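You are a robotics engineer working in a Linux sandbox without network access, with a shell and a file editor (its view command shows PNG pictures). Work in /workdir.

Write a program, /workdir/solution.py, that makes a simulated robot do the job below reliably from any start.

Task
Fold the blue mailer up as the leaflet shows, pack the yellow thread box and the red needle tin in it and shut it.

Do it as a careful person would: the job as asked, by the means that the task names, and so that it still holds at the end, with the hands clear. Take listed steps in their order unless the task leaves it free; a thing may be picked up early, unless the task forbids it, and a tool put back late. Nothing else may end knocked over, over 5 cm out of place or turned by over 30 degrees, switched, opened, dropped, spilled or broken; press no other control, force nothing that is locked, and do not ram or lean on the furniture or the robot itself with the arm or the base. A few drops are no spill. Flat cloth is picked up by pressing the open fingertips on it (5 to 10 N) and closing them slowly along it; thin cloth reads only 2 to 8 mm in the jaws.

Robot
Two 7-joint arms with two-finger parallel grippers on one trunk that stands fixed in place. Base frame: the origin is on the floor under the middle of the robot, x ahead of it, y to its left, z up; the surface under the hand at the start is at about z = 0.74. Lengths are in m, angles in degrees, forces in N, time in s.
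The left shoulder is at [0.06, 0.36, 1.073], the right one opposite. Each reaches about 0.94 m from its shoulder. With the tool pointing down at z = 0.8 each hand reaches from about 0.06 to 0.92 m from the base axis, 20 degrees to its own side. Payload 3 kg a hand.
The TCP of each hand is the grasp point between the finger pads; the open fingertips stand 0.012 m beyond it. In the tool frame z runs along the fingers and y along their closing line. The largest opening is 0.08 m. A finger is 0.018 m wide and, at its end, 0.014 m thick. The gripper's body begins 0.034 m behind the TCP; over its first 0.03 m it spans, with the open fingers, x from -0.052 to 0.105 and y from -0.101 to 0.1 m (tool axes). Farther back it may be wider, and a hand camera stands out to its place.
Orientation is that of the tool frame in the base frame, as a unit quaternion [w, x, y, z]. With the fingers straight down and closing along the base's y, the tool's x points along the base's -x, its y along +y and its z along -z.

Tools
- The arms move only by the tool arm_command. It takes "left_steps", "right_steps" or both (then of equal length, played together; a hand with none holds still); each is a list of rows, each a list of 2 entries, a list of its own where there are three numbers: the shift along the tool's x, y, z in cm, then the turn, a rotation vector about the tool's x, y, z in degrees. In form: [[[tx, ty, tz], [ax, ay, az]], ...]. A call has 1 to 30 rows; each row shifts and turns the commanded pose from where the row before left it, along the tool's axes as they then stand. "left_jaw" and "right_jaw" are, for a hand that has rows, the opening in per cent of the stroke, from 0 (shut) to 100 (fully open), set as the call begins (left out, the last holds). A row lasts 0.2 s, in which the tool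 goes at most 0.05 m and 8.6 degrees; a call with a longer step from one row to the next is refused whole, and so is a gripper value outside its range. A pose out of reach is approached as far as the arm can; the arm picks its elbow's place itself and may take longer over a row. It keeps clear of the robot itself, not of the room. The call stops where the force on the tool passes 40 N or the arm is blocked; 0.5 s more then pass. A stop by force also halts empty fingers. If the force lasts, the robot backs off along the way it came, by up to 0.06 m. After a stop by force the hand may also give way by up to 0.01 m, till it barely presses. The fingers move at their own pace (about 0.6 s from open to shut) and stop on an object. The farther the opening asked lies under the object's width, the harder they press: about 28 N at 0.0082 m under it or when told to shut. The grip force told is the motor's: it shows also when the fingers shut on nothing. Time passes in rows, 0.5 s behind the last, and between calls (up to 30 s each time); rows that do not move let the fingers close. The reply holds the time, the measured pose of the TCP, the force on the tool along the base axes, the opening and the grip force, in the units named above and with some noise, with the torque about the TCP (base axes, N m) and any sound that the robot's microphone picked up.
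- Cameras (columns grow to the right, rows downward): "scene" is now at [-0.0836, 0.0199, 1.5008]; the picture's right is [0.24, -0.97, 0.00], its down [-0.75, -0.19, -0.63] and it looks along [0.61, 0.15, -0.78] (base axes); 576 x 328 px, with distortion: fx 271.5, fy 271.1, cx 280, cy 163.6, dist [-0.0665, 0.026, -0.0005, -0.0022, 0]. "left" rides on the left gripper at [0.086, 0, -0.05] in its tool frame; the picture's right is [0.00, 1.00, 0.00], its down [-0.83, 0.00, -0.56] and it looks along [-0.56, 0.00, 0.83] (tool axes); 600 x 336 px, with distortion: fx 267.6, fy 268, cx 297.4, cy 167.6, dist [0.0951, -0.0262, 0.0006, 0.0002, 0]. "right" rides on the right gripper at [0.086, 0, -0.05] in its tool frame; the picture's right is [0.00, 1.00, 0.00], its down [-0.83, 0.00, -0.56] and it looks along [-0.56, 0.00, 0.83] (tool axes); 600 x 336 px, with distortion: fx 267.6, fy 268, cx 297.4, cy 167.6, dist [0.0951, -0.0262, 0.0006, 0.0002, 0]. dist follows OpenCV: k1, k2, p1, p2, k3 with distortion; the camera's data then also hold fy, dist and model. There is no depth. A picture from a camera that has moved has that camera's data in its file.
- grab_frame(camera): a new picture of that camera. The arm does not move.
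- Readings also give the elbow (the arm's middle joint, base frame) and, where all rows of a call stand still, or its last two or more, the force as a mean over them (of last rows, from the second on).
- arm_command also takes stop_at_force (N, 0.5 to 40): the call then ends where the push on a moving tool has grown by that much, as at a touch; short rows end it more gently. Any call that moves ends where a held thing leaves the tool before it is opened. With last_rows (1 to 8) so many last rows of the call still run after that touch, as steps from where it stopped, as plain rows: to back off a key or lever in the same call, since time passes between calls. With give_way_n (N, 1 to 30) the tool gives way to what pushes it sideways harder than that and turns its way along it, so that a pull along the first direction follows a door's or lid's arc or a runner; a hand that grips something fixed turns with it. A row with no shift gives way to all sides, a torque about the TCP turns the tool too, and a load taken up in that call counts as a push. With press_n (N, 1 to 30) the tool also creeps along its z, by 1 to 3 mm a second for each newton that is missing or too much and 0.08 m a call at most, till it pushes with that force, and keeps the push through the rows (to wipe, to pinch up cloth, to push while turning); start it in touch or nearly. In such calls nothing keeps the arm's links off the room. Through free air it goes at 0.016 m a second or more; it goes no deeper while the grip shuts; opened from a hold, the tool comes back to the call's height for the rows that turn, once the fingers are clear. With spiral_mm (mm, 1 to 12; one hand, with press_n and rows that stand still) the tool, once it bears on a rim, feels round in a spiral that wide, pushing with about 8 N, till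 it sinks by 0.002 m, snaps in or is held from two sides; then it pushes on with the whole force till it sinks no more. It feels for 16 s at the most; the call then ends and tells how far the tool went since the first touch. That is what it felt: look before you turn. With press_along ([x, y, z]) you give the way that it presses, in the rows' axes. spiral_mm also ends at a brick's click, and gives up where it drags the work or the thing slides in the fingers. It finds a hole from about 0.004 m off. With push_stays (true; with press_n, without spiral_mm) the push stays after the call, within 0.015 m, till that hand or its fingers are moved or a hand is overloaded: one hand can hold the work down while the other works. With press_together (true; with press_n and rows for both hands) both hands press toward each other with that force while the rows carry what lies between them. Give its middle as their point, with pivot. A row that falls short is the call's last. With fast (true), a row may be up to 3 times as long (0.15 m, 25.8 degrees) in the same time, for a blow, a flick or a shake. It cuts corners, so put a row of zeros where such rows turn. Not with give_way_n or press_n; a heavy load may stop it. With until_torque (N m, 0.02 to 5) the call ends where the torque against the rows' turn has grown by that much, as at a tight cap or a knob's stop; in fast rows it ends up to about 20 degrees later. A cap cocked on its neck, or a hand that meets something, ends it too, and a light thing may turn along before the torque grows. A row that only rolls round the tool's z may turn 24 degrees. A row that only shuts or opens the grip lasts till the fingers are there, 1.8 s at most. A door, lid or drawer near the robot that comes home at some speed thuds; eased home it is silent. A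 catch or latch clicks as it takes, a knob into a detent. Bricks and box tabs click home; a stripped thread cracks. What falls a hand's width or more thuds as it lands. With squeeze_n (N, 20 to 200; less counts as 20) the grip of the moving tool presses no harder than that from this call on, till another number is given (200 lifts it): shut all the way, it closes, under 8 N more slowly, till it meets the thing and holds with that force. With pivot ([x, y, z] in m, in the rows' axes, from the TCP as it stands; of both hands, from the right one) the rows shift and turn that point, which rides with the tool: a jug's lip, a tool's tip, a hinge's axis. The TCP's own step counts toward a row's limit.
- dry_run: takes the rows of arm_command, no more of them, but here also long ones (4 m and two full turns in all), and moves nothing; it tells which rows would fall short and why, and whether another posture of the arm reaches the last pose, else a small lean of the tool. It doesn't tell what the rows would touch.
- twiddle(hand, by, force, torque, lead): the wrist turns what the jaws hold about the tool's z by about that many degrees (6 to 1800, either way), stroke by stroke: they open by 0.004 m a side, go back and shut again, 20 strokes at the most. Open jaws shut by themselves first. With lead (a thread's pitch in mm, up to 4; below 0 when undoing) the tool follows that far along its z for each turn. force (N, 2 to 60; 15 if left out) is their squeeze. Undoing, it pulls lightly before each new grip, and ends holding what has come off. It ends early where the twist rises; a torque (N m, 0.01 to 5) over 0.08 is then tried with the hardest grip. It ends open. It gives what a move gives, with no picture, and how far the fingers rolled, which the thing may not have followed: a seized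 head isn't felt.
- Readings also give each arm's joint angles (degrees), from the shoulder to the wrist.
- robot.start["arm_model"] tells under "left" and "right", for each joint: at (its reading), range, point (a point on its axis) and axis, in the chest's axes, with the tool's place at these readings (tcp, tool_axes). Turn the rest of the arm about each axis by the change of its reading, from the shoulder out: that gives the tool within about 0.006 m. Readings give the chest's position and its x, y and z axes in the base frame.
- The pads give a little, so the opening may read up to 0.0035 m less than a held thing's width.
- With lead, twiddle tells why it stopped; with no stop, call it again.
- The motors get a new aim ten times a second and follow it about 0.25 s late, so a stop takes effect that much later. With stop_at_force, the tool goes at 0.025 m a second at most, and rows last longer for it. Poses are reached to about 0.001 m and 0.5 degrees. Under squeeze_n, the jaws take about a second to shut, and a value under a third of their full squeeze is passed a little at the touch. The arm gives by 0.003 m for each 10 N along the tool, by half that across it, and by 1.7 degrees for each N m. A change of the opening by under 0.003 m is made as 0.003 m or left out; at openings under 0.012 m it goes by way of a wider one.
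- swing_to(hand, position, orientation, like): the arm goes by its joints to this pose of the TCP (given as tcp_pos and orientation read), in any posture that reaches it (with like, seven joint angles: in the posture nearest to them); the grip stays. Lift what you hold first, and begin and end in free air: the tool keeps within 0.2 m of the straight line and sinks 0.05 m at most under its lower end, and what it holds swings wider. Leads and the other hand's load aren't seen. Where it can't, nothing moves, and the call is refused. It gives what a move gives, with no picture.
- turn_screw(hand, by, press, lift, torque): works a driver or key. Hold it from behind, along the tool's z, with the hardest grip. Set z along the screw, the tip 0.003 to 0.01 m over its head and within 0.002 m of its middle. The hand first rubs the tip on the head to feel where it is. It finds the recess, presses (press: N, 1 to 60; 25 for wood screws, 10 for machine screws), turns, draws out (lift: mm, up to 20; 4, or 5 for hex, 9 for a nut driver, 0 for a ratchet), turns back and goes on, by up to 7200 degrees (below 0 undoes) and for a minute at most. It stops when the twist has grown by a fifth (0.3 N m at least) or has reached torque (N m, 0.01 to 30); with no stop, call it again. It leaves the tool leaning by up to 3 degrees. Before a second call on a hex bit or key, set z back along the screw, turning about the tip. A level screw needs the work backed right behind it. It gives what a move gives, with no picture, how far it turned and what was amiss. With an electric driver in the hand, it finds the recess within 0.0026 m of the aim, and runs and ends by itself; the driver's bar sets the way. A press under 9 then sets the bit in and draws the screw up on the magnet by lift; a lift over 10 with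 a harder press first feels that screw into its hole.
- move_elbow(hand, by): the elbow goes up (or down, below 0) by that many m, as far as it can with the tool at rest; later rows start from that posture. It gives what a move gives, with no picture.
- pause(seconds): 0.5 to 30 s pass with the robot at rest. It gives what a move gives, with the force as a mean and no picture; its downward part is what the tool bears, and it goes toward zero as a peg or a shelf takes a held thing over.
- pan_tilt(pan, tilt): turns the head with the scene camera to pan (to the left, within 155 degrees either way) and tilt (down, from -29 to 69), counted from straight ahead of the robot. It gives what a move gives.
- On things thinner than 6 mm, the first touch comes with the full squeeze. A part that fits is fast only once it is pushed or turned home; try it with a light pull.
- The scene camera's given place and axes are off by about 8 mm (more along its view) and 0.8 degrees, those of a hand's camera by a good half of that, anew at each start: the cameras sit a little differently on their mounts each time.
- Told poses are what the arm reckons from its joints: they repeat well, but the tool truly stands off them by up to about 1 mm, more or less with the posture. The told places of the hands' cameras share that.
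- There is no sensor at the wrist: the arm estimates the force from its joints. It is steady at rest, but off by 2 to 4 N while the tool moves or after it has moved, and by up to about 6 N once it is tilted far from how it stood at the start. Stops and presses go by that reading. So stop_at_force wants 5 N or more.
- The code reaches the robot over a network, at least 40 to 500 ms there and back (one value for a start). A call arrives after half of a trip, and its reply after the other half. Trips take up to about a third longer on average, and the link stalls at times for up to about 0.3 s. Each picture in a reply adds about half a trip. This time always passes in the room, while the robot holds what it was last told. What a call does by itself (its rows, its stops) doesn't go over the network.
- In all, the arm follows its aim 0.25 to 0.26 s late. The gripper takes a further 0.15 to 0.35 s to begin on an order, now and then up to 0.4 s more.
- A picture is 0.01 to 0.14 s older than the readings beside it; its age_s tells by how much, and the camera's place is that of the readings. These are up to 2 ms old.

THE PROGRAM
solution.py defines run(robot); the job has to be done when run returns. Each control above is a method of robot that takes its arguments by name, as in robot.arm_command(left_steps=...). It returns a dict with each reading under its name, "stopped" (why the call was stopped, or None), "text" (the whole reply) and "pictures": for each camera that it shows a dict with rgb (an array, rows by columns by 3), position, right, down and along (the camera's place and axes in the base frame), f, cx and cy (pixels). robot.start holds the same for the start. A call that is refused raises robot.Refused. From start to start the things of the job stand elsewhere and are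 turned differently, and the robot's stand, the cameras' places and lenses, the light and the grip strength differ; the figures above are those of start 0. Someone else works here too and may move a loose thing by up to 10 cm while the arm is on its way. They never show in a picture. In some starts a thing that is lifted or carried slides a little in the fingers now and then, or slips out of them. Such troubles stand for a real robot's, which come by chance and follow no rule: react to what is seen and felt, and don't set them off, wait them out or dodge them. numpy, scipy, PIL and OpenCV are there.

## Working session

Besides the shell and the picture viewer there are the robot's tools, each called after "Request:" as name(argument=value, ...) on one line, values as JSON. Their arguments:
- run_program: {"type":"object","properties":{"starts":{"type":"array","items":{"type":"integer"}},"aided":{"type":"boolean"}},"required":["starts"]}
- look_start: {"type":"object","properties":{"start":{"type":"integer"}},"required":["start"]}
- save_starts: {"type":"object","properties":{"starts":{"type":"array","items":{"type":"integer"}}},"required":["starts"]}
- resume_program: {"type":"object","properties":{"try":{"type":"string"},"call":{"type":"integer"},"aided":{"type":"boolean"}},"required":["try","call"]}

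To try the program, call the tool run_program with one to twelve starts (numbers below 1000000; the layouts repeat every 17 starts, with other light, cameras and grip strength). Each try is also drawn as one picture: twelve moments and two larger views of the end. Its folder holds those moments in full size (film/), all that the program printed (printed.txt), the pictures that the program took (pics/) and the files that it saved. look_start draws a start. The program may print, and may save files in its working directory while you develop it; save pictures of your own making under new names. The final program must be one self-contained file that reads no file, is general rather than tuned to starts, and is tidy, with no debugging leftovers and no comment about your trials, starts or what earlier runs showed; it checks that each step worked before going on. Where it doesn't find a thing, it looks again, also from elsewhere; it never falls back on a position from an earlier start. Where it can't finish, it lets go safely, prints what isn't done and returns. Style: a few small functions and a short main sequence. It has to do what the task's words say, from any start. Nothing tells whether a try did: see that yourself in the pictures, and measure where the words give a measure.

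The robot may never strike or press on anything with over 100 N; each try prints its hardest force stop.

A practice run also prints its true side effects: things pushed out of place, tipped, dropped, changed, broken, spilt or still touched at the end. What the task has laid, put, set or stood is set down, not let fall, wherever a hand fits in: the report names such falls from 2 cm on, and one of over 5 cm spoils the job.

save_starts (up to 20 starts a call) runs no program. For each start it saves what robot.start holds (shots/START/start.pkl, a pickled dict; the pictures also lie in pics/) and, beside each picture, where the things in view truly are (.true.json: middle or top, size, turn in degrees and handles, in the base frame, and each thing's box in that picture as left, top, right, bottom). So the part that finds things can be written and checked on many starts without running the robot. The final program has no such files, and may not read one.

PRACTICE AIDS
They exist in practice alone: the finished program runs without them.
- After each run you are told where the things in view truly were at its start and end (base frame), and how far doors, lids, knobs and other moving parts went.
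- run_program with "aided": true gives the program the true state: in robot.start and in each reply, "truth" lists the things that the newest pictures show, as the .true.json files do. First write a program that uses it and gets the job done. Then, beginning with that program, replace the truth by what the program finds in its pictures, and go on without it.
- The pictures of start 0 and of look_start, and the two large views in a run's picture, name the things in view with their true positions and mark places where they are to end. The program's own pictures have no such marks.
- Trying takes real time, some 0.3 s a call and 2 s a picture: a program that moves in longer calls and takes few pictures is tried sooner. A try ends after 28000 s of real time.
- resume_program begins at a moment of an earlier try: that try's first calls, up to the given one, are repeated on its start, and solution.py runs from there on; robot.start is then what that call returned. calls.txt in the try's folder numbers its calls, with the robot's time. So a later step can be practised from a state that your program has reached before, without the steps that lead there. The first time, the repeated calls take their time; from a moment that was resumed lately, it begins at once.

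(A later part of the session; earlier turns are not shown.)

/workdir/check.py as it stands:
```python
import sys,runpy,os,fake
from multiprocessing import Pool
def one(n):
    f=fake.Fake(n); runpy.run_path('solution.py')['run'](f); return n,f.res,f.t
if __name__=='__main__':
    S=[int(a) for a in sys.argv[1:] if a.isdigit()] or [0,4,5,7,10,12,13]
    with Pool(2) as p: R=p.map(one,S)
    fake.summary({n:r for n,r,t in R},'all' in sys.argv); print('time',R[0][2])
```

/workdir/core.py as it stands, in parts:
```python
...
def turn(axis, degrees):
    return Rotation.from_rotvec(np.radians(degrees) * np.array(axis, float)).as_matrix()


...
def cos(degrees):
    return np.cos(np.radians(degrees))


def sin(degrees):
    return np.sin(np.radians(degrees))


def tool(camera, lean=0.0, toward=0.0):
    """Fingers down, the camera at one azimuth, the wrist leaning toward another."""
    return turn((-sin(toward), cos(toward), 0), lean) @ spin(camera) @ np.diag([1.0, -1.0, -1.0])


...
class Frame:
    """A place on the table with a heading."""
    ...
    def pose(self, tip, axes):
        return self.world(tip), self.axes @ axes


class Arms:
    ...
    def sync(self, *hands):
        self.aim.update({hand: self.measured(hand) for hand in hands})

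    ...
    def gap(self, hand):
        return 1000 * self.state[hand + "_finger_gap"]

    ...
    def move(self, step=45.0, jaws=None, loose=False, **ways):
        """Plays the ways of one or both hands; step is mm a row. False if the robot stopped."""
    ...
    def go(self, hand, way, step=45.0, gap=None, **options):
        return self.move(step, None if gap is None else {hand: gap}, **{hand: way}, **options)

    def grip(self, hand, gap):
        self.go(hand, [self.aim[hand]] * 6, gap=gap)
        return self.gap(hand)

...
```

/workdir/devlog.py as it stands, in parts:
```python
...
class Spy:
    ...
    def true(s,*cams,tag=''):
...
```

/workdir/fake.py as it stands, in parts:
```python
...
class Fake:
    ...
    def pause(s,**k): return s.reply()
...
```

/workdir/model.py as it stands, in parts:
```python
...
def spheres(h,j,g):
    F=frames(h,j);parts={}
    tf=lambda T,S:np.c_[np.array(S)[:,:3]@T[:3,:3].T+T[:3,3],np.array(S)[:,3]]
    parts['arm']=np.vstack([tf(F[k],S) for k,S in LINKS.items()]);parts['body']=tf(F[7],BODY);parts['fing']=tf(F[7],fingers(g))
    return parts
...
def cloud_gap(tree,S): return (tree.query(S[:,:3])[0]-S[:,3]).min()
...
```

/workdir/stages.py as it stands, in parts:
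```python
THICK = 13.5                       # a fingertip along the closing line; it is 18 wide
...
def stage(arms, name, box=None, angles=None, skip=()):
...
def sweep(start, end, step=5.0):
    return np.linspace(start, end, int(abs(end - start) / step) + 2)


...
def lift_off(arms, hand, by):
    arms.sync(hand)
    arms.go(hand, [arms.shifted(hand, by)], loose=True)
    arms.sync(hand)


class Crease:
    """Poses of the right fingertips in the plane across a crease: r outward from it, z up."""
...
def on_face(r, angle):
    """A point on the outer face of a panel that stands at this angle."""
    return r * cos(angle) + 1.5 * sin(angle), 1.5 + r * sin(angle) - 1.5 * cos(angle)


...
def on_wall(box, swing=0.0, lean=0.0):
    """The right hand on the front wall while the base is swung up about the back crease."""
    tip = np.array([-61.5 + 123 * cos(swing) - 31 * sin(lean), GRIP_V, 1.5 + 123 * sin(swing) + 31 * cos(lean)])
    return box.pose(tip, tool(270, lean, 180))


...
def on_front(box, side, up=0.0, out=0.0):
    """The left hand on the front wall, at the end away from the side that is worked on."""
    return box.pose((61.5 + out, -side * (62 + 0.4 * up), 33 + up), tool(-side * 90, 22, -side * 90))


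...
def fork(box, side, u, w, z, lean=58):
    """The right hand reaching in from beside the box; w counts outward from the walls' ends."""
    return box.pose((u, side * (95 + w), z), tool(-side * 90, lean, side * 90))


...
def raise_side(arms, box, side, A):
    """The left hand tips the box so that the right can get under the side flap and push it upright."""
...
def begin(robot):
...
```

Request:
resume_program(try="027_start8", call=36, aided=true)

```text
start 8: the program ran to its end; ended at 85 s after 19 calls; force stops 0; side effects: mend box front is still touched; picture: runs/030_start8/film.png
truly, at the start (base frame, m): blue mailer middle [0.589, -0.159, 0.741], turned 85.0 degrees; yellow thread box middle [0.545, 0.286, 0.754], turned 113.0 degrees; blue mailer inside top [0.585, -0.159, 0.743], turned 85.0 degrees; red needle tin middle [0.626, 0.325, 0.753], turned 120.0 degrees; mailer leaflet middle [0.328, 0.241, 0.873], turned 93.0 degrees; blue mailer front wall middle [0.681, -0.166, 0.741], turned to 0.0 degrees (shut 90.0, open 0.0); blue mailer back wall middle [0.496, -0.152, 0.741], turned to -0.0 degrees (shut 90.0, open 0.0); blue mailer left outer wall middle [0.578, -0.289, 0.741], turned to 0.0 degrees (shut 90.0, open 0.0); blue mailer left front ear middle [0.67, -0.288, 0.741], turned to -0.0 degrees (shut 90.0, open 0.0); blue mailer right outer wall middle [0.599, -0.029, 0.741], turned to 0.0 degrees (shut 90.0, open 0.0); blue mailer left wall top middle [0.576, -0.323, 0.741], turned to 0.0 degrees (shut 90.0, open 0.0); blue mailer left back ear middle [0.488, -0.274, 0.741], turned to 0.0 degrees (shut 90.0, open 0.0); posting tray middle [0.586, 0.305, 0.746], turned 116.0 degrees; blue mailer right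 front ear middle [0.69, -0.044, 0.741], turned to -0.0 degrees (shut 90.0, open 0.0); blue mailer right back ear middle [0.507, -0.03, 0.741], turned to 0.0 degrees (shut 90.0, open 0.0); blue mailer right wall top middle [0.602, 0.005, 0.741], turned to 0.0 degrees (shut 90.0, open 0.0)
truly, at the end (base frame, m): blue mailer middle [0.689, -0.152, 0.741], turned 90.0 degrees; yellow thread box middle [0.545, 0.286, 0.754], turned 113.0 degrees; blue mailer inside top [0.685, -0.152, 0.743], turned 90.0 degrees; red needle tin middle [0.626, 0.325, 0.753], turned 120.0 degrees; blue mailer front wall middle [0.752, -0.152, 0.773], turned to 88.0 degrees (shut 90.0, open 0.0); blue mailer left front ear middle [0.752, -0.275, 0.772], turned to 0.0 degrees (shut 90.0, open 0.0); blue mailer left outer wall middle [0.69, -0.282, 0.742], turned to 0.1 degrees (shut 90.0, open 0.0); blue mailer left wall top middle [0.69, -0.317, 0.742], turned to -0.0 degrees (shut 90.0, open 0.0); blue mailer back wall middle [0.616, -0.153, 0.771], turned to 67.4 degrees (shut 90.0, open 0.0); blue mailer left back ear middle [0.617, -0.275, 0.769], turned to 0.0 degrees (shut 90.0, open 0.0); blue mailer left inner wall middle [0.69, -0.352, 0.742], turned to 0.0 degrees (shut 90.0, open 0.0); blue mailer right front ear middle [0.755, -0.03, 0.772], turned to -7.0 degrees (shut 90.0, open 0.0); blue mailer lid middle [0.601, -0.153, 0.86], turned to 19.8 degrees (shut 90.0, open 0.0); blue mailer left lid wing middle [0.601, -0.263, 0.861], turned to 0.6 degrees (shut 90.0, open 0.0); blue mailer right outer wall middle [0.689, -0.022, 0.742], turned to 0.0 degrees (shut 90.0, open 0.0); blue mailer right back ear middle [0.616, -0.03, 0.769], turned to 0.0 degrees (shut 90.0, open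 0.0)
truly, parts that move: blue mailer front wall turns from 90 (shut) to 0 (open) degrees: 0 at the start, -47.8 to 116.9 on the way, 88 at the end; blue mailer back wall turns from 90 (shut) to 0 (open) degrees: -0 at the start, -0 to 141.5 on the way, 67.4 at the end; blue mailer left outer wall turns from 90 (shut) to 0 (open) degrees: 0 at the start, -3.1 to 0.1 on the way, 0.1 at the end; blue mailer left front ear turns from 90 (shut) to 0 (open) degrees: -0 at the start, -0 to -0 on the way, 0 at the end; blue mailer right outer wall turns from 90 (shut) to 0 (open) degrees: 0 at the start, -5.3 to 0 on the way, 0 at the end; blue mailer left wall top turns from 90 (shut) to 0 (open) degrees: 0 at the start, 0 to 0 on the way, -0 at the end; blue mailer left back ear turns from 90 (shut) to 0 (open) degrees: 0 at the start, 0 to 0.6 on the way, 0 at the end; blue mailer right front ear turns from 90 (shut) to 0 (open) degrees: -0 at the start, -7 to -0 on the way, -7 at the end
```

```bash
cd /workdir; cat $(ls -d runs/* | tail -1)/log.txt
```

```text
  1 TRUE look [ 587. -152.   50.] dyaw 0 tilt 128 F=-8 B=128 fe+=-7
== back
  2   63s R -181.9,-55.2,99.5 f-4,-0,13 g2.9 
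  3 TRUE  [-109.   -3.   44.] dyaw 0 tilt 147 F=-14 B=138 Lid=9 fe+=-7 O-=-3 O+=-3
  4   65s R -193.0,-55.3,82.2 f-1,0,9 g2.9 
  5 TRUE  [-112.   -3.   45.] dyaw 0 tilt 164 F=-28 B=140 Lid=24 fe+=-7 be+=-4 O-=-2 O+=-2
  6   67s R -200.5,-55.8,64.4 f0,0,8 g2.9 
  7 TRUE  [-116.   -4.   42.] dyaw 0 tilt 178 F=-39 B=140 Lid=38 fe+=-7 be+=-7
  8   69s R -206.2,-56.0,45.6 f0,1,6 g2.9 
  9 TRUE  [-122.   -4.   38.] dyaw 0 tilt 170 F=-48 B=142 Lid=49 fe+=-7 be+=-10
 11 TRUE  [-122.   -4.   38.] dyaw 0 tilt 170 F=-48 B=142 Lid=49 fe+=-7
 12   76s R -81.6,-55.2,151.4 f1,-2,2 g2.9 
 13 TRUE  [-67.  -3.  61.] dyaw 0 tilt 104 F=-15 B=104 Lid=20 fe+=-7
 14   79s R 3.9,-54.8,142.8 f5,-1,14 g2.9 
 15 TRUE  [-23.  -3.  57.] dyaw 0 tilt 64 F=27 B=68 Lid=20 fe+=-7
 16   85s R 62.6,-54.9,32.1 f-2,1,8 g2.9 
 17 TRUE  [-1. -3.  1.] dyaw 0 tilt 0 F=88 B=67 Lid=20 fe+=-7
 19 TRUE  [-1. -3.  1.] dyaw 0 tilt 0 F=88 B=67 Lid=20 fe+=-7
```

```bash
cd /workdir
cat > exp.py <<'EOF'


def run(robot):
    robot, arms, look, box, L = begin(robot)
    box = Frame(690, 241 - 390, 0)
    stage(arms, 'back', box)
    right = lambda s: on_wall(box, s, np.interp(s, (100, 140, 170), (0, 40, 52)))
    axes = tool(0, 12, 0)
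    def left(s, off=0):
        r, z = on_face(56, s)
        return box.pose((-61.5 + r + 9, 85, z + off + 2), axes)
    arms.go('left', [box.pose((-60, 150, 220), axes), left(130, 60), left(130, 10)], gap=0)
    for a, b, off in ((130, 140, 0), (140, 148, -2), (148, 156, -4), (156, 163, -6), (163, 170, -7)):
        ok = arms.move(step=3, loose=True, left=[left(b, off)], right=[right(b)]); robot.true('scene')
        if not ok: break
    robot.true('left', 'right')
    lift_off(arms, 'left', (20, 0, 20))
    arms.go('left', [box.pose((-60, 250, 260), axes)])
    for a, b in ((b, 100), (100, 60), (60, 0)):
        arms.go("right", [right(s) for s in sweep(a, b)], step=14); robot.true()
    robot.true('left', 'right')
EOF
cat core.py devlog.py stages.py exp.py > solution.py
```

```text
(no output)
```

Request:
resume_program(try="027_start8", call=36, aided=true)

```text
start 8: the program ran to its end; ended at 88 s after 22 calls; force stops 1, the hardest at 43 N; side effects: mend box front is still touched; picture: runs/031_start8/film.png
truly, at the start (base frame, m): blue mailer middle [0.589, -0.159, 0.741], turned 85.0 degrees; yellow thread box middle [0.545, 0.286, 0.754], turned 113.0 degrees; blue mailer inside top [0.585, -0.159, 0.743], turned 85.0 degrees; red needle tin middle [0.626, 0.325, 0.753], turned 120.0 degrees; mailer leaflet middle [0.328, 0.241, 0.873], turned 93.0 degrees; blue mailer front wall middle [0.681, -0.166, 0.741], turned to 0.0 degrees (shut 90.0, open 0.0); blue mailer back wall middle [0.496, -0.152, 0.741], turned to -0.0 degrees (shut 90.0, open 0.0); blue mailer left outer wall middle [0.578, -0.289, 0.741], turned to 0.0 degrees (shut 90.0, open 0.0); blue mailer left front ear middle [0.67, -0.288, 0.741],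 turned to -0.0 degrees (shut 90.0, open 0.0); blue mailer right outer wall middle [0.599, -0.029, 0.741], turned to 0.0 degrees (shut 90.0, open 0.0); blue mailer left wall top middle [0.576, -0.323, 0.741], turned to 0.0 degrees (shut 90.0, open 0.0); blue mailer left back ear middle [0.488, -0.274, 0.741], turned to 0.0 degrees (shut 90.0, open 0.0); posting tray middle [0.586, 0.305, 0.746], turned 116.0 degrees; blue mailer right front ear middle [0.69, -0.044, 0.741], turned to -0.0 degrees (shut 90.0, open 0.0); blue mailer right back ear middle [0.507, -0.03, 0.741], turned to 0.0 degrees (shut 90.0, open 0.0); blue mailer right wall top middle [0.602, 0.005, 0.741], turned to 0.0 degrees (shut 90.0, open 0.0)
truly, at the end (base frame, m): blue mailer middle [0.688, -0.155, 0.741], turned 90.0 degrees; yellow thread box middle [0.545, 0.286, 0.754], turned 113.0 degrees; blue mailer inside top [0.684, -0.155, 0.743], turned 90.0 degrees; red needle tin middle [0.626, 0.325, 0.753], turned 120.0 degrees; blue mailer front wall middle [0.751, -0.155, 0.773], turned to 87.4 degrees (shut 90.0, open 0.0); blue mailer left front ear middle [0.751, -0.278, 0.772], turned to 0.0 degrees (shut 90.0, open 0.0); blue mailer left outer wall middle [0.688, -0.285, 0.742], turned to 0.1 degrees (shut 90.0, open 0.0); blue mailer back wall middle [0.614, -0.155, 0.771], turned to 67.4 degrees (shut 90.0, open 0.0); blue mailer left back ear middle [0.615, -0.277, 0.769], turned to 0.0 degrees (shut 90.0, open 0.0); blue mailer left inner wall middle [0.688, -0.354, 0.742], turned to 0.0 degrees (shut 90.0, open 0.0); blue mailer right front ear middle [0.754, -0.033, 0.772], turned to -7.0 degrees (shut 90.0, open 0.0); blue mailer lid middle [0.593, -0.155, 0.859], turned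 to 13.8 degrees (shut 90.0, open 0.0); blue mailer left lid wing middle [0.593, -0.265, 0.86], turned to 0.6 degrees (shut 90.0, open 0.0); blue mailer right outer wall middle [0.688, -0.025, 0.742], turned to 0.0 degrees (shut 90.0, open 0.0); blue mailer right lid wing middle [0.593, -0.045, 0.86], turned to 0.3 degrees (shut 90.0, open 0.0); blue mailer right back ear middle [0.615, -0.033, 0.769], turned to 0.0 degrees (shut 90.0, open 0.0)
truly, parts that move: blue mailer front wall turns from 90 (shut) to 0 (open) degrees: 0 at the start, -26.3 to 87.5 on the way, 87.4 at the end; blue mailer back wall turns from 90 (shut) to 0 (open) degrees: -0 at the start, -0 to 139.7 on the way, 67.4 at the end; blue mailer left outer wall turns from 90 (shut) to 0 (open) degrees: 0 at the start, -3.6 to 0.1 on the way, 0.1 at the end; blue mailer left front ear turns from 90 (shut) to 0 (open) degrees: -0 at the start, -0 to -0 on the way, 0 at the end; blue mailer right outer wall turns from 90 (shut) to 0 (open) degrees: 0 at the start, -4.2 to 0 on the way, 0 at the end; blue mailer left wall top turns from 90 (shut) to 0 (open) degrees: 0 at the start, 0 to 0 on the way, -0 at the end; blue mailer left back ear turns from 90 (shut) to 0 (open) degrees: 0 at the start, 0 to 0.6 on the way, 0 at the end; blue mailer right front ear turns from 90 (shut) to 0 (open) degrees: -0 at the start, -7 to -0 on the way, -7 at the end
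```

```bash
cd /workdir; cat $(ls -d runs/* | tail -1)/log.txt
```

```text
  1 TRUE look [ 587. -152.   50.] dyaw 0 tilt 128 F=-8 B=128 fe+=-7
== back
  2   65s L -87.2,85.8,56.5 f-1,-2,0 g0.0 R -156.0,-54.9,123.8 f-1,1,6 g2.9 
  3   67s L -94.0,85.3,40.3 f0,-1,3 g0.0 R -175.3,-54.8,105.7 f0,2,10 g2.9 
  4 TRUE  [-108.   -3.   45.] dyaw 0 tilt 140 F=-9 B=137 Lid=4 fe+=-7 O-=-2 O+=-2
  5   70s L -97.0,84.8,39.4 f-1,2,15 g0.0 R -187.6,-54.7,95.9 f-6,0,24 g4.0 
  6 TRUE  [-113.   -3.   44.] dyaw 0 tilt 147 F=-7 B=139 Lid=8 fe+=-7 O-=-4 O+=-4
  7   72s L -99.5,84.9,39.3 f-0,4,30 g0.0 R -197.4,-54.7,79.9 f-8,1,25 g10.2 
  8 TRUE  [-115.   -3.   44.] dyaw 0 tilt 150 F=12 B=140 Lid=11 fe+=-7 be+=-2 O+=-4
  9   74s L -100.3,83.9,41.3 f-2,-0,8 g10.0 R -199.6,-53.4,76.4 f-4,4,10 g3.2 STOP row 5 (left hand): passed its limit at 43 N 
 10 TRUE  [-120.   -1.   44.] dyaw 0 tilt 165 F=-24 B=140 Lid=26 fe+=-7 be+=-4
 12 TRUE  [-120.   -1.   45.] dyaw 0 tilt 166 F=-24 B=139 Lid=26 fe+=-7 be+=-4
 13   75s L -80.7,84.7,58.3 f-1,1,2 g0.0 R -199.3,-53.8,75.3 f-4,3,7 g2.9 
 14   77s L -59.8,249.9,259.7 f1,-0,-0 g0.0 
 15   81s R -81.8,-56.2,148.1 f1,1,1 g2.9 
 16 TRUE  [-69.  -5.  62.] dyaw 0 tilt 102 F=-13 B=102 Lid=14 fe+=-7
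 17   84s R 3.4,-56.6,136.5 f2,0,8 g2.9 
 18 TRUE  [-26.  -5.  56.] dyaw 0 tilt 61 F=28 B=68 Lid=14 fe+=-7
 19   88s R 60.9,-58.0,27.5 f-2,-0,9 g2.9 
 20 TRUE  [-2. -6.  1.] dyaw 0 tilt 0 F=87 B=67 Lid=14 fe+=-7
 22 TRUE  [-2. -6.  1.] dyaw 0 tilt 0 F=87 B=67 Lid=14 fe+=-7
```

```bash
cd /workdir
cat > scan1.py <<'EOF'
import numpy as np, sys, itertools, fake, model as M, core
from core import *
from multiprocessing import Pool
def tipped(box,s):
    R=turn((0,1,0),-s); c=np.array([-61.5,0,1.5])
    return lambda tip,axes: box.pose(c+R@(np.array(tip,float)-c),R@axes)
def path(f,h,poses,j=None):
    j=f.j[h] if j is None else j; out=[]
    for tip,ax in poses:
        j,e=M.ik(h,j,(tip-12*ax[:,2])/1000,ax,60); S=M.spheres(h,j,.03); big=np.vstack([S['arm'],S['body']])
        out.append((e*1000,np.minimum(j-M.LO,M.HI-j).min(),j[3],1000*M.cloud_gap(f.leaf,big),1000*((big[:,2]-big[:,3]).min()-.74),big,j))
    return out
def score(o): return min(min(-r[0]*3+15,r[1]*1.5,r[2]-27,r[3]-15,r[4]) for r in o)
F={n:fake.Fake(n) for n in (8,0,10,12,13,7)}
def one(a):
    x,y,yaw,lean=a; res=[]
    for n,f in F.items():
        L=np.array(f.L[0])*1000; box=Frame(x if x>500 else L[0]+x,L[1]+y,yaw)
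        l=path(f,'left',[tipped(box,s)((61.5,62,33),tool(90,lean,90)) for s in (0,20,45,70,90)])
        r=path(f,'right',[tipped(box,s)((15,-95-w,z),tool(0,22,0)) for s,w,z in ((0,170,70),(45,170,70),(90,170,70),(90,-15,100),(90,0,30))])[2:]
        res.append((round(score(l)),round(score(r)),round(1000*min(M.gap(l[-1][5],q[5]) for q in r))))
    return a,res
if __name__=='__main__':
    A=list(itertools.product((620,660,700),(-340,-390,-440),(-20,0,20,40),(10,35)))
    with Pool(2) as p: R=p.map(one,A)
    R.sort(key=lambda r:-np.sort(np.array(r[1]).min(1))[:3].sum())
    for a,res in R[:12]: print(a,res)
    R.sort(key=lambda r:-min(r[1][0]))
    for a,res in R[:4]: print(a,res)
EOF
time OMP_NUM_THREADS=1 python3 scan1.py
```

```text
(660, -340, 40, 35) [(-27, 11, 1), (-54, 15, 45), (-9, 15, 45), (-50, 15, -18), (-57, 15, 45), (13, 15, 45)]
(660, -340, 40, 10) [(15, 11, -81), (14, 15, 11), (-59, 15, 33), (15, 15, -55), (15, 15, 11), (-37, 15, 26)]
(620, -340, 40, 10) [(14, 11, -67), (14, -218, 61), (-8, 15, 18), (-2, 15, -39), (-3, 15, 11), (2, 15, 13)]
(620, -340, 40, 35) [(-46, 11, 20), (-93, -218, 104), (-16, 15, 45), (-61, 15, 11), (-52, 15, 45), (-13, 15, 45)]
(620, -390, 20, 10) [(14, 1, 11), (15, -236, 38), (-15, 15, 11), (6, 8, 11), (-2, -223, 58), (-39, 14, 11)]
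(620, -390, 20, 35) [(-61, 1, 45), (-158, -236, 71), (-46, 15, 45), (-55, 8, 45), (-53, -223, 94), (-18, 14, 45)]
(660, -390, 20, 10) [(15, 2, 11), (15, -264, 52), (-145, 15, 11), (15, 1, -32), (-7, 14, 11), (-127, 15, 11)]
(700, -390, 20, 35) [(-50, 3, 45), (-52, -470, 149), (-49, 14, 45), (-60, 14, 45), (-60, 14, 45), (-56, 15, 45)]
(620, -440, 20, 35) [(-35, 14, 45), (-29, -555, 132), (-46, 15, 45), (-47, 3, 28), (-46, 15, 45), (-2, 15, 45)]
(620, -440, 40, 10) [(15, 11, -60), (15, 15, -12), (-310, 15, 49), (-14, 14, -6), (-152, 15, 50), (-305, 15, 46)]
(620, -340, 20, 10) [(14, -505, 122), (-7, -253, 18), (-9, 0, 11), (-26, 5, 11), (-24, 7, 11), (9, 15, 11)]
(660, -440, 20, 35) [(-23, 11, 45), (-9, 4, 45), (-48, -624, 45), (-151, 3, 31), (-16, 15, 44), (-37, 15, 45)]
(620, -440, 20, 10) [(15, 14, 11), (15, -555, 100), (-161, 15, 11), (15, 3, -44), (-25, 15, 11), (-142, 15, 11)]
(660, -440, 20, 10) [(15, 11, 11), (15, 4, 11), (-287, -624, 13), (-9, 3, 2), (-155, 15, 11), (-324, 15, 11)]
(700, -390, 20, 10) [(15, 3, 11), (15, -470, 118), (-276, 14, 11), (-8, 14, 11), (-149, 14, 11), (-251, 15, 11)]
(660, -390, 20, 10) [(15, 2, 11), (15, -264, 52), (-145, 15, 11), (15, 1, -32), (-7, 14, 11), (-127, 15, 11)]
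real	0m52.567s
user	1m31.859s
sys	0m6.930s
```

```bash
cd /workdir; cat > exp.py <<'EOF'


def run(robot):
    robot, arms, look, box, L = begin(robot)
    box = Frame(528, -151, 0)
    A = dict(front=90, back=68)
    stage(arms, 'x', box)
    arms.sync('left')
    raise_side(arms, box, -1, A)
    gap, u = 66, 15
    at = lambda w, z: box.pose((u, -(95 + w), z), tool(0))
    face = gap / 2 + THICK
    arms.go("right", [fork(box, -1, u, 170, 110, 30), at(125 + face, 110), at(125 + face, 62)], gap=gap, step=30)
    for part in ([(85, 74), (50, 92), (15, 102), (-10, 104), (-35, 99), (-50, 88), (-58, 72)], [(-58, 58), (-54, 44)]):
        arms.go("right", [at(w + face, z) for w, z in part], step=8)
        arms.robot.true()
    arms.go("right", [at(-10, 34)], step=4, gap=46); arms.robot.true()
    arms.go("right", [at(-4, 24)], step=4, gap=26); arms.robot.true()
    for g in (20, 15, 0):
        arms.go("right", [at(0, 23)] * 7, gap=g); arms.robot.true()
    robot.true('right')
    arms.grip('right', 50); robot.true('right', 'left')
    arms.go('right', [at(0, 120)]); robot.true('right', 'left')
EOF
cat core.py devlog.py stages.py exp.py > solution.py; sed -n 60,66p runs/029_start8/calls.txt
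```

```text
60 115.0 s grab_frame
61 120.8 s arm_command
62 120.9 s grab_frame
63 122.8 s arm_command
64 123.0 s grab_frame
65 125.1 s arm_command
66 128.9 s arm_command
```

Request:
resume_program(try="029_start8", call=64, aided=true)

```text
start 8: the program ran to its end; ended at 175 s after 38 calls; force stops 0; side effects: mend box front is still touched; picture: runs/032_start8/film.png
truly, at the start (base frame, m): blue mailer middle [0.589, -0.159, 0.741], turned 85.0 degrees; yellow thread box middle [0.545, 0.286, 0.754], turned 113.0 degrees; blue mailer inside top [0.585, -0.159, 0.743], turned 85.0 degrees; red needle tin middle [0.626, 0.325, 0.753], turned 120.0 degrees; mailer leaflet middle [0.328, 0.241, 0.873], turned 93.0 degrees; blue mailer front wall middle [0.681, -0.166, 0.741], turned to 0.0 degrees (shut 90.0, open 0.0); blue mailer back wall middle [0.496, -0.152, 0.741], turned to -0.0 degrees (shut 90.0, open 0.0); blue mailer left outer wall middle [0.578, -0.289, 0.741], turned to 0.0 degrees (shut 90.0, open 0.0); blue mailer left front ear middle [0.67, -0.288, 0.741], turned to -0.0 degrees (shut 90.0, open 0.0); blue mailer right outer wall middle [0.599, -0.029, 0.741], turned to 0.0 degrees (shut 90.0, open 0.0); blue mailer left wall top middle [0.576, -0.323, 0.741], turned to 0.0 degrees (shut 90.0, open 0.0); blue mailer left back ear middle [0.488, -0.274, 0.741], turned to 0.0 degrees (shut 90.0, open 0.0); posting tray middle [0.586, 0.305, 0.746], turned 116.0 degrees; blue mailer right front ear middle [0.69, -0.044, 0.741], turned to -0.0 degrees (shut 90.0, open 0.0); blue mailer right back ear middle [0.507, -0.03, 0.741], turned to 0.0 degrees (shut 90.0, open 0.0); blue mailer right wall top middle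 [0.602, 0.005, 0.741], turned to 0.0 degrees (shut 90.0, open 0.0)
truly, at the end (base frame, m): blue mailer middle [0.528, -0.152, 0.743], turned 90.0 degrees; yellow thread box middle [0.545, 0.286, 0.754], turned 113.0 degrees; blue mailer inside top [0.524, -0.152, 0.744], turned 90.0 degrees; red needle tin middle [0.626, 0.325, 0.753], turned 120.0 degrees; blue mailer right front ear middle [0.593, -0.03, 0.772], turned to -7.0 degrees (shut 90.0, open 0.0); blue mailer front wall middle [0.59, -0.152, 0.774], turned to 89.4 degrees (shut 90.0, open 0.0); blue mailer right outer wall middle [0.528, -0.022, 0.742], turned to 0.8 degrees (shut 90.0, open 0.0); blue mailer left front ear middle [0.562, -0.249, 0.774], turned to 85.8 degrees (shut 90.0, open 0.0); blue mailer right wall top middle [0.528, 0.012, 0.742], turned to 0.4 degrees (shut 90.0, open 0.0); blue mailer left inner wall middle [0.528, -0.324, 0.778], turned to 0.9 degrees (shut 90.0, open 0.0); blue mailer left lid wing middle [0.419, -0.262, 0.858], turned to 0.6 degrees (shut 90.0, open 0.0); blue mailer left outer wall middle [0.528, -0.282, 0.743], turned to -1.9 degrees (shut 90.0, open 0.0); blue mailer left back ear middle [0.455, -0.275, 0.772], turned to 0.2 degrees (shut 90.0, open 0.0); blue mailer left wall top middle [0.528, -0.315, 0.745], turned to 74.7 degrees (shut 90.0, open 0.0); blue mailer right back ear middle [0.455, -0.03, 0.769], turned to 0.0 degrees (shut 90.0, open 0.0); blue mailer right inner wall middle [0.528, 0.047, 0.742], turned to 0.0 degrees (shut 90.0, open 0.0)
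truly, parts that move: blue mailer front wall turns from 90 (shut) to 0 (open) degrees: 0 at the start, 0 to 89.6 on the way, 89.4 at the end; blue mailer back wall turns from 90 (shut) to 0 (open) degrees: -0 at the start, -0 to 68.6 on the way, 68.1 at the end; blue mailer left outer wall turns from 90 (shut) to 0 (open) degrees: 0 at the start, -2.3 to 2.1 on the way, -1.9 at the end; blue mailer left front ear turns from 90 (shut) to 0 (open) degrees: -0 at the start, -0 to 151.7 on the way, 85.8 at the end; blue mailer right outer wall turns from 90 (shut) to 0 (open) degrees: 0 at the start, 0 to 2 on the way, 0.8 at the end; blue mailer left wall top turns from 90 (shut) to 0 (open) degrees: 0 at the start, 0 to 140.2 on the way, 74.7 at the end; blue mailer left back ear turns from 90 (shut) to 0 (open) degrees: 0 at the start, 0 to 0.2 on the way, 0.2 at the end; blue mailer right front ear turns from 90 (shut) to 0 (open) degrees: -0 at the start, -7 to -0 on the way, -7 at the end
```

```bash
cd /workdir; cat $(ls -d runs/* | tail -1)/log.txt
```

```text
  1 TRUE look [ 528. -152.    2.] dyaw 0 tilt 0 F=89 B=68 fe-=86 fe+=-7
== x
== under
  2  125s R 35.3,-245.2,10.7 f2,-1,0 g0.0 
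  3  127s L 53.7,62.0,76.8 f1,0,-1 g2.9 
  4 TRUE  [-4. -2. 24.] dyaw 0 tilt 21 F=69 B=68 fe-=86 fe+=-7
  5  128s R 35.4,-220.4,10.4 f-1,-3,-0 g0.0 
  6  129s R 35.3,-211.0,26.0 f-0,-4,-0 g0.0 
  7 TRUE  [-1.  0. 24.] dyaw 1 tilt 21 F=69 B=68 fe-=86 fe+=-7 O-=2 T-=7 I-=7
  8  131s L 60.9,62.3,33.4 f-1,-0,5 g2.9 
  9 TRUE  [-2. -2.  5.] dyaw -1 tilt 2 F=89 B=68 fe-=86 fe+=-7 O-=2 T-=14 I-=13 O+=2
 10  135s R 35.8,-132.0,41.8 f-0,-3,-1 g0.0 
 11 TRUE  [ 0. -1.  4.] dyaw 0 tilt 1 F=90 B=69 fe-=86 fe+=-7 O-=2 T-=129 I-=8
 12  139s R 35.9,-104.5,49.6 f0,-2,1 g0.0 
 13 TRUE  [ 0. -2.  3.] dyaw 0 tilt 1 F=90 B=69 fe-=86 fe+=-7 O-=2 T-=140 I-=8
 14  141s R 34.8,-225.2,40.2 f-0,0,-1 g0.0 
 15 TRUE  [ 0. -2.  3.] dyaw 0 tilt 1 F=90 B=69 fe-=86 fe+=-7 T-=79
 16  148s R 15.4,-266.7,109.3 f2,0,-1 g66.3 
 17  151s R 15.6,-266.9,61.7 f2,2,0 g66.3 
 18  158s R 15.6,-83.7,72.5 f0,0,2 g66.3 
 19 TRUE  [ 0. -2.  3.] dyaw 0 tilt 1 F=89 B=69 fe-=86 fe+=-7 T-=79
 20  160s R 15.3,-87.4,43.9 f-0,1,0 g66.3 
 21 TRUE  [ 0. -2.  3.] dyaw 0 tilt 1 F=89 B=69 fe-=86 fe+=-7 T-=79
 22  161s R 15.5,-85.4,34.3 f0,1,0 g46.4 
 23 TRUE  [ 0. -2.  3.] dyaw 0 tilt 1 F=89 B=69 fe-=86 fe+=-7 T-=79
 24  162s R 15.7,-91.6,24.8 f-0,2,2 g26.2 
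 25 TRUE  [ 0. -1.  3.] dyaw 0 tilt 1 F=90 B=68 fe-=86 fe+=-7 O-=-2 T-=78
 26  165s R 15.4,-95.4,23.8 f0,2,3 g20.3 
 27 TRUE  [ 0. -1.  2.] dyaw 0 tilt 1 F=90 B=68 fe-=86 fe+=-7 O-=-2 T-=75
 28  167s R 15.4,-95.6,24.3 f-0,1,2 g15.3 
 29 TRUE  [ 0. -1.  3.] dyaw 0 tilt 1 F=90 B=68 fe-=86 fe+=-7 O-=-2 T-=75
 30  170s R 15.4,-95.7,24.0 f-1,-0,2 g2.9 
 31 TRUE  [ 0. -1.  2.] dyaw 0 tilt 1 F=89 B=68 fe-=90 fe+=-7 O-=-2 T-=74
 32 TRUE  [ 0. -1.  2.] dyaw 0 tilt 1 F=89 B=68 fe-=90 fe+=-7 O-=-2 T-=74
 33  173s R 15.4,-95.0,23.8 f-0,2,3 g49.6 
 35 TRUE  [ 0. -1.  2.] dyaw 0 tilt 0 F=90 B=68 fe-=86 fe+=-7 O-=-2 T-=75
 36  175s R 14.6,-95.8,121.0 f0,0,-2 g49.6 
 38 TRUE  [ 0. -1.  3.] dyaw 0 tilt 1 F=89 fe-=86 fe+=-7 O-=-2 T-=75
```

```bash
cd /workdir
cat > exp.py <<'EOF'


def run(robot):
    robot, arms, look, box, L = begin(robot)
    fake = type(robot.r).__name__ == 'Fake'
    box = Frame(L[0] + 199, L[1] - 391, 0)
    if fake:
        arms.move(left=[on_front(box, -1)], right=[fork(box, -1, 35, 130, 40)], jaws={'left': 3})
    A = {'front': 90, 'back': 70, ('front ear', -1): 90, ('back ear', -1): 90, ('outer', -1): 90}
    stage(arms, 'curl', box, A, [(n, -1) for n in ('outer', 'top', 'inner')])
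    gap, u = 66, 10
    at = lambda w, z, lean=20: box.pose((u, -(95 + w), z + 3), tool(0, lean, 0))
    face = gap / 2 + THICK
    arms.go("right", [fork(box, -1, u, 170, 110, 30), at(125 + face, 110), at(125 + face, 62)], gap=gap, step=30)
    arms.go("right", [at(w + face, z) for w, z in [(85, 74), (50, 92), (15, 102), (-10, 104), (-35, 99), (-50, 88), (-58, 73)]], step=8)
    robot.true()
    stage(arms, 'release', box, A, [(n, -1) for n in ('outer', 'top', 'inner')])
    arms.grip('left', 40); robot.true()
    axes = arms.aim['left'][1]
    wing = lambda b, r=150, v=118: box.pose((-61.5 - r * cos(b), v, 1.5 + r * sin(b)), axes)
    arms.go('left', [on_front(box, -1, 50), box.pose((60, 150, 230), axes), wing(72, 215, 145), wing(72)], gap=70, step=30)
    robot.true()
    A['back'] = 90
    stage(arms, 'up', box)
    arms.go('left', [(wing(90)[0] + box.axes @ (33, 0, 0), axes)], step=8); robot.true()
    stage(arms, 'roll', box, A, [(n, -1) for n in ('outer', 'top', 'inner')])
    for w, z in [(-58, 62), (-56, 50), (-54, 42)]:
        arms.go("right", [at(w + face, z)], step=6); robot.true()
    arms.go("right", [at(-10, 34)], step=4, gap=46); arms.robot.true()
    arms.go("right", [at(-4, 29)], step=4, gap=26); arms.robot.true()
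    for g in (18, 0):
        arms.go("right", [at(0, 29)] * 7, gap=g); arms.robot.true()
    robot.true('right')
    arms.grip('right', 50); robot.true('right', 'left')
EOF
cat core.py devlog.py stages.py exp.py > solution.py; OMP_NUM_THREADS=1 python3 check.py 8
```

```text
start         
curl           hands=24(s8)
release        Lleaf=-5(s8) Lbox=6(s8) hands=24(s8)
up             Lleaf=9(s8)
roll           Rbox=6(s8)
time 42.80000000000001
```

```bash
cd /workdir; python3 - <<'EOF'
s=open('exp.py').read()
s=s.replace("""    axes = arms.aim['left'][1]
    wing = lambda b, r=150, v=118: box.pose((-61.5 - r * cos(b), v, 1.5 + r * sin(b)), axes)""","""    axes = tool(90, 15, 50)
    wing = lambda b, r=150, v=112: box.pose((-61.5 - r * cos(b) + 16, v, 1.5 + r * sin(b)), axes)""")
s=s.replace("wing(72, 215, 145), wing(72)]","wing(78, 215, 135), wing(72)]").replace("box.axes @ (33, 0, 0)","box.axes @ (19, 0, 0)")
open('exp.py','w').write(s)
EOF
cat core.py devlog.py stages.py exp.py > solution.py; OMP_NUM_THREADS=1 python3 check.py 8; sed -n 84,86p runs/029_start8/calls.txt
```

```text
start         
curl           hands=24(s8)
release        Lbox=6(s8) hands=24(s8)
up            
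roll           Rbox=6(s8)
time 42.40000000000001
84 154.9 s arm_command
85 155.1 s grab_frame
86 161.8 s arm_command
```

Request:
resume_program(try="029_start8", call=85, aided=true)

```text
start 8: the program ran to its end; ended at 196 s after 29 calls; force stops 2, the hardest at 58 N; side effects: mend box right dust is still touched; mend box left inner is still touched; picture: runs/033_start8/film.png
truly, at the start (base frame, m): blue mailer middle [0.589, -0.159, 0.741], turned 85.0 degrees; yellow thread box middle [0.545, 0.286, 0.754], turned 113.0 degrees; blue mailer inside top [0.585, -0.159, 0.743], turned 85.0 degrees; red needle tin middle [0.626, 0.325, 0.753], turned 120.0 degrees; mailer leaflet middle [0.328, 0.241, 0.873], turned 93.0 degrees; blue mailer front wall middle [0.681, -0.166, 0.741], turned to 0.0 degrees (shut 90.0, open 0.0); blue mailer back wall middle [0.496, -0.152, 0.741], turned to -0.0 degrees (shut 90.0, open 0.0); blue mailer left outer wall middle [0.578, -0.289, 0.741], turned to 0.0 degrees (shut 90.0, open 0.0); blue mailer left front ear middle [0.67, -0.288, 0.741], turned to -0.0 degrees (shut 90.0, open 0.0); blue mailer right outer wall middle [0.599, -0.029, 0.741], turned to 0.0 degrees (shut 90.0, open 0.0); blue mailer left wall top middle [0.576, -0.323, 0.741], turned to 0.0 degrees (shut 90.0, open 0.0); blue mailer left back ear middle [0.488, -0.274, 0.741], turned to 0.0 degrees (shut 90.0, open 0.0); posting tray middle [0.586, 0.305, 0.746], turned 116.0 degrees; blue mailer right front ear middle [0.69, -0.044, 0.741], turned to -0.0 degrees (shut 90.0, open 0.0); blue mailer right back ear middle [0.507, -0.03, 0.741], turned to 0.0 degrees (shut 90.0, open 0.0); blue mailer right wall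 top middle [0.602, 0.005, 0.741], turned to 0.0 degrees (shut 90.0, open 0.0)
truly, at the end (base frame, m): blue mailer middle [0.53, -0.161, 0.741], turned 90.0 degrees; yellow thread box middle [0.545, 0.286, 0.754], turned 113.0 degrees; blue mailer inside top [0.526, -0.161, 0.743], turned 90.0 degrees; red needle tin middle [0.626, 0.325, 0.753], turned 120.0 degrees; blue mailer left inner wall middle [0.529, -0.232, 0.793], turned to 98.7 degrees (shut 90.0, open 0.0); blue mailer left wall top middle [0.529, -0.259, 0.808], turned to 26.2 degrees (shut 90.0, open 0.0); blue mailer left outer wall middle [0.529, -0.26, 0.773], turned to 88.9 degrees (shut 90.0, open 0.0); blue mailer left front ear middle [0.573, -0.257, 0.778], turned to 89.2 degrees (shut 90.0, open 0.0); blue mailer right lid wing middle [0.469, -0.05, 0.865], turned to 0.6 degrees (shut 90.0, open 0.0); blue mailer left back ear middle [0.494, -0.255, 0.772], turned to 90.2 degrees (shut 90.0, open 0.0); blue mailer front wall middle [0.6, -0.162, 0.771], turned to 73.0 degrees (shut 90.0, open 0.0); blue mailer left lid wing middle [0.467, -0.271, 0.865], turned to 0.4 degrees (shut 90.0, open 0.0); blue mailer back wall middle [0.467, -0.16, 0.773], turned to 88.9 degrees (shut 90.0, open 0.0); blue mailer lid middle [0.467, -0.16, 0.864], turned to 1.5 degrees (shut 90.0, open 0.0); blue mailer right back ear middle [0.469, -0.038, 0.772], turned to 0.0 degrees (shut 90.0, open 0.0); blue mailer tuck flap middle [0.468, -0.16, 0.952], turned to 0.0 degrees (shut 90.0, open 0.0)
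truly, parts that move: blue mailer front wall turns from 90 (shut) to 0 (open) degrees: 0 at the start, 0 to 88.9 on the way, 73 at the end; blue mailer back wall turns from 90 (shut) to 0 (open) degrees: -0 at the start, -0 to 90.9 on the way, 88.9 at the end; blue mailer left outer wall turns from 90 (shut) to 0 (open) degrees: 0 at the start, 0 to 90.5 on the way, 88.9 at the end; blue mailer left front ear turns from 90 (shut) to 0 (open) degrees: -0 at the start, -0 to 141.8 on the way, 89.2 at the end; blue mailer right outer wall turns from 90 (shut) to 0 (open) degrees: 0 at the start, 0 to 0.4 on the way, 0.4 at the end; blue mailer left wall top turns from 90 (shut) to 0 (open) degrees: 0 at the start, -0.2 to 49.7 on the way, 26.2 at the end; blue mailer left back ear turns from 90 (shut) to 0 (open) degrees: 0 at the start, 0 to 158.9 on the way, 90.2 at the end; blue mailer right front ear turns from 90 (shut) to 0 (open) degrees: -0 at the start, -7 to -0 on the way, -7 at the end
```

```bash
cd /workdir; cat $(ls -d runs/* | tail -1)/log.txt
```

```text
  1 TRUE look [ 527. -153.    2.] dyaw 0 tilt 0 F=89 B=70 fe-=86 fe+=-7 be-=90 O-=46
== curl
  2  162s R 10.7,-266.2,111.8 f0,2,0 g66.3 
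  3  165s R 10.8,-266.3,65.0 f1,-0,1 g66.3 
  4  172s R 11.2,-83.7,77.4 f1,-1,2 g66.0 
  5 TRUE  [ 0. -2.  2.] dyaw 0 tilt 0 F=89 B=71 fe-=90 fe+=-7 be-=98 O-=90 T-=50 I-=36
== release
  6  174s L 61.9,60.8,32.5 f1,0,1 g39.9 
  7 TRUE  [-1. -2.  1.] dyaw 0 tilt 0 F=81 B=71 fe-=91 fe+=-7 be-=98 O-=90 T-=49 I-=36
  8  179s L -92.2,112.3,143.0 f1,0,0 g69.9 
  9 TRUE  [-1. -2.  1.] dyaw 1 tilt 0 F=70 B=71 fe-=97 be-=97 O-=90 T-=48 I-=38
== up
 10  181s L -26.7,112.0,151.3 f-2,-0,0 g69.9 
 11 TRUE  [-1. -2.  1.] dyaw 1 tilt 0 F=70 B=91 Lid=2 fe-=97 be-=90 O-=90 T-=48 I-=39
== roll
 12  183s R 11.2,-84.1,66.9 f-1,0,5 g66.1 
 13 TRUE  [-1. -2.  1.] dyaw 0 tilt 0 F=70 B=91 Lid=2 fe-=96 be-=90 O-=90 T-=41 I-=58
 14  184s R 11.6,-85.8,56.2 f-0,1,8 g66.1 
 15 TRUE  [-1. -2.  1.] dyaw 0 tilt 0 F=70 B=91 Lid=2 fe-=93 be-=90 O-=90 T-=29 I-=83
 16  185s R 11.8,-86.8,51.1 f-3,2,14 g66.3 
 17 TRUE  [-1. -2.  1.] dyaw 0 tilt 0 F=70 B=91 fe-=92 be-=91 O-=90 T-=23 I-=95
 18  187s R 13.4,-84.2,47.8 f-6,-1,26 g47.7 
SHORT 11.342393259523973
 19 TRUE  [ 0. -9.  1.] dyaw 0 tilt 0 F=71 B=90 fe-=92 be-=93 O-=90 T-=20 I-=102
 20  188s R 15.6,-85.7,47.1 f0,1,4 g55.6 STOP row 4 (right hand): passed its limit at 43 N 
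 21 TRUE  [ 2. -9.  1.] dyaw 0 tilt 0 F=71 B=90 fe-=89 be-=90 O-=89 T-=20 I-=101
 22  191s R 14.7,-88.1,44.3 f1,14,32 g44.1 
SHORT 14.815008487575136
 23 TRUE  [  1. -10.   1.] dyaw 0 tilt 0 F=72 B=90 fe-=89 be-=90 O-=90 T-=18 I-=109
 24  192s R 15.7,-89.1,43.5 f1,-1,5 g43.3 STOP row 2 (right hand): passed its limit at 58 N 
 25 TRUE  [  2. -11.   2.] dyaw 0 tilt 0 F=72 B=89 fe-=89 be-=90 O-=90 T-=20 I-=108
 26 TRUE  [  2. -11.   2.] dyaw 0 tilt 0 F=72 B=89 fe-=89 be-=90 O-=90 T-=20 I-=108
 27  195s R 15.9,-88.5,44.1 f1,1,3 g50.3 
 29 TRUE  [  3. -11.   1.] dyaw 0 tilt 0 F=73 B=89 fe-=89 be-=90 O-=89 T-=26 I-=99
```

```bash
cd /workdir
cat > exp.py <<'EOF'


def run(robot):
    robot, arms, look, box, L = begin(robot)
    box = Frame(589, -159, -5)
    stage(arms, 'F', box)
    crease = Crease(box, (61.2, -45), 0, 270)
    at = lambda a: crease.at(*on_face(50, a), lead=THICK - np.interp(a, (95, 115), (0, 2 * THICK)))
    for top, wait in ((128, 1), (128, 15), (142, 1), (142, 20)):
        arms.go('right', [at(a) for a in sweep(117, top)], step=6, loose=True)
        robot.pause(seconds=wait); robot.true()
        arms.go('right', [at(110), crease.at(10, 70), crease.at(30, 80)], step=20); robot.true()
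        robot.pause(seconds=5); robot.true()
        arms.go('right', [crease.at(30, 52), at(90), at(100), at(110)], step=12)
EOF
cat core.py devlog.py stages.py exp.py > solution.py
```

```text
(no output)
```

Request:
resume_program(try="027_start8", call=13, aided=true)

```text
start 8: the program ran to its end; ended at 120 s after 33 calls; force stops 0; side effects: mend box is still touched; mend box front is still touched; mend box back is still touched; picture: runs/034_start8/film.png
truly, at the start (base frame, m): blue mailer middle [0.589, -0.159, 0.741], turned 85.0 degrees; yellow thread box middle [0.545, 0.286, 0.754], turned 113.0 degrees; blue mailer inside top [0.585, -0.159, 0.743], turned 85.0 degrees; red needle tin middle [0.626, 0.325, 0.753], turned 120.0 degrees; mailer leaflet middle [0.328, 0.241, 0.873], turned 93.0 degrees; blue mailer front wall middle [0.681, -0.166, 0.741], turned to 0.0 degrees (shut 90.0, open 0.0); blue mailer back wall middle [0.496, -0.152, 0.741], turned to -0.0 degrees (shut 90.0, open 0.0); blue mailer left outer wall middle [0.578, -0.289, 0.741], turned to 0.0 degrees (shut 90.0, open 0.0); blue mailer left front ear middle [0.67, -0.288, 0.741], turned to -0.0 degrees (shut 90.0, open 0.0); blue mailer right outer wall middle [0.599, -0.029, 0.741], turned to 0.0 degrees (shut 90.0, open 0.0); blue mailer left wall top middle [0.576, -0.323, 0.741], turned to 0.0 degrees (shut 90.0, open 0.0); blue mailer left back ear middle [0.488, -0.274, 0.741], turned to 0.0 degrees (shut 90.0, open 0.0); posting tray middle [0.586, 0.305, 0.746], turned 116.0 degrees; blue mailer right front ear middle [0.69, -0.044, 0.741], turned to -0.0 degrees (shut 90.0, open 0.0); blue mailer right back ear middle [0.507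, -0.03, 0.741], turned to 0.0 degrees (shut 90.0, open 0.0); blue mailer right wall top middle [0.602, 0.005, 0.741], turned to 0.0 degrees (shut 90.0, open 0.0)
truly, at the end (base frame, m): blue mailer middle [0.58, -0.164, 0.741], turned 80.0 degrees; yellow thread box middle [0.545, 0.286, 0.754], turned 113.0 degrees; blue mailer inside top [0.576, -0.163, 0.743], turned 80.0 degrees; red needle tin middle [0.626, 0.325, 0.753], turned 120.0 degrees; blue mailer front wall middle [0.625, -0.172, 0.768], turned to 120.9 degrees (shut 90.0, open 0.0); blue mailer back wall middle [0.489, -0.148, 0.741], turned to -0.0 degrees (shut 90.0, open 0.0); blue mailer right back ear middle [0.511, -0.028, 0.742], turned to 0.0 degrees (shut 90.0, open 0.0); blue mailer right outer wall middle [0.602, -0.036, 0.742], turned to 0.0 degrees (shut 90.0, open 0.0); blue mailer left front ear middle [0.61, -0.293, 0.771], turned to -13.0 degrees (shut 90.0, open 0.0); blue mailer right front ear middle [0.652, -0.053, 0.771], turned to -13.0 degrees (shut 90.0, open 0.0); blue mailer right wall top middle [0.608, -0.002, 0.742], turned to -0.0 degrees (shut 90.0, open 0.0); blue mailer left outer wall middle [0.558, -0.292, 0.742], turned to 0.2 degrees (shut 90.0, open 0.0); blue mailer left wall top middle [0.552, -0.327, 0.742], turned to -0.0 degrees (shut 90.0, open 0.0); blue mailer lid middle [0.399, -0.133, 0.741], turned to 0.0 degrees (shut 90.0, open 0.0); blue mailer right inner wall middle [0.614, 0.032, 0.742], turned to -0.0 degrees (shut 90.0, open 0.0); blue mailer right lid wing middle [0.416, -0.024, 0.742], turned to 0.0 degrees (shut 90.0, open 0.0)
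truly, parts that move: blue mailer front wall turns from 90 (shut) to 0 (open) degrees: 0 at the start, 0 to 147.1 on the way, 120.9 at the end; blue mailer back wall turns from 90 (shut) to 0 (open) degrees: -0 at the start, -0 to 0.5 on the way, -0 at the end; blue mailer left outer wall turns from 90 (shut) to 0 (open) degrees: 0 at the start, 0 to 0.2 on the way, 0.2 at the end; blue mailer left front ear turns from 90 (shut) to 0 (open) degrees: -0 at the start, -27.9 to -0 on the way, -13 at the end; blue mailer right outer wall turns from 90 (shut) to 0 (open) degrees: 0 at the start, 0 to 0.1 on the way, 0 at the end; blue mailer left wall top turns from 90 (shut) to 0 (open) degrees: 0 at the start, 0 to 0 on the way, -0 at the end; blue mailer left back ear turns from 90 (shut) to 0 (open) degrees: 0 at the start, 0 to 0 on the way, 0 at the end; blue mailer right front ear turns from 90 (shut) to 0 (open) degrees: -0 at the start, -27.9 to -0 on the way, -13 at the end
```

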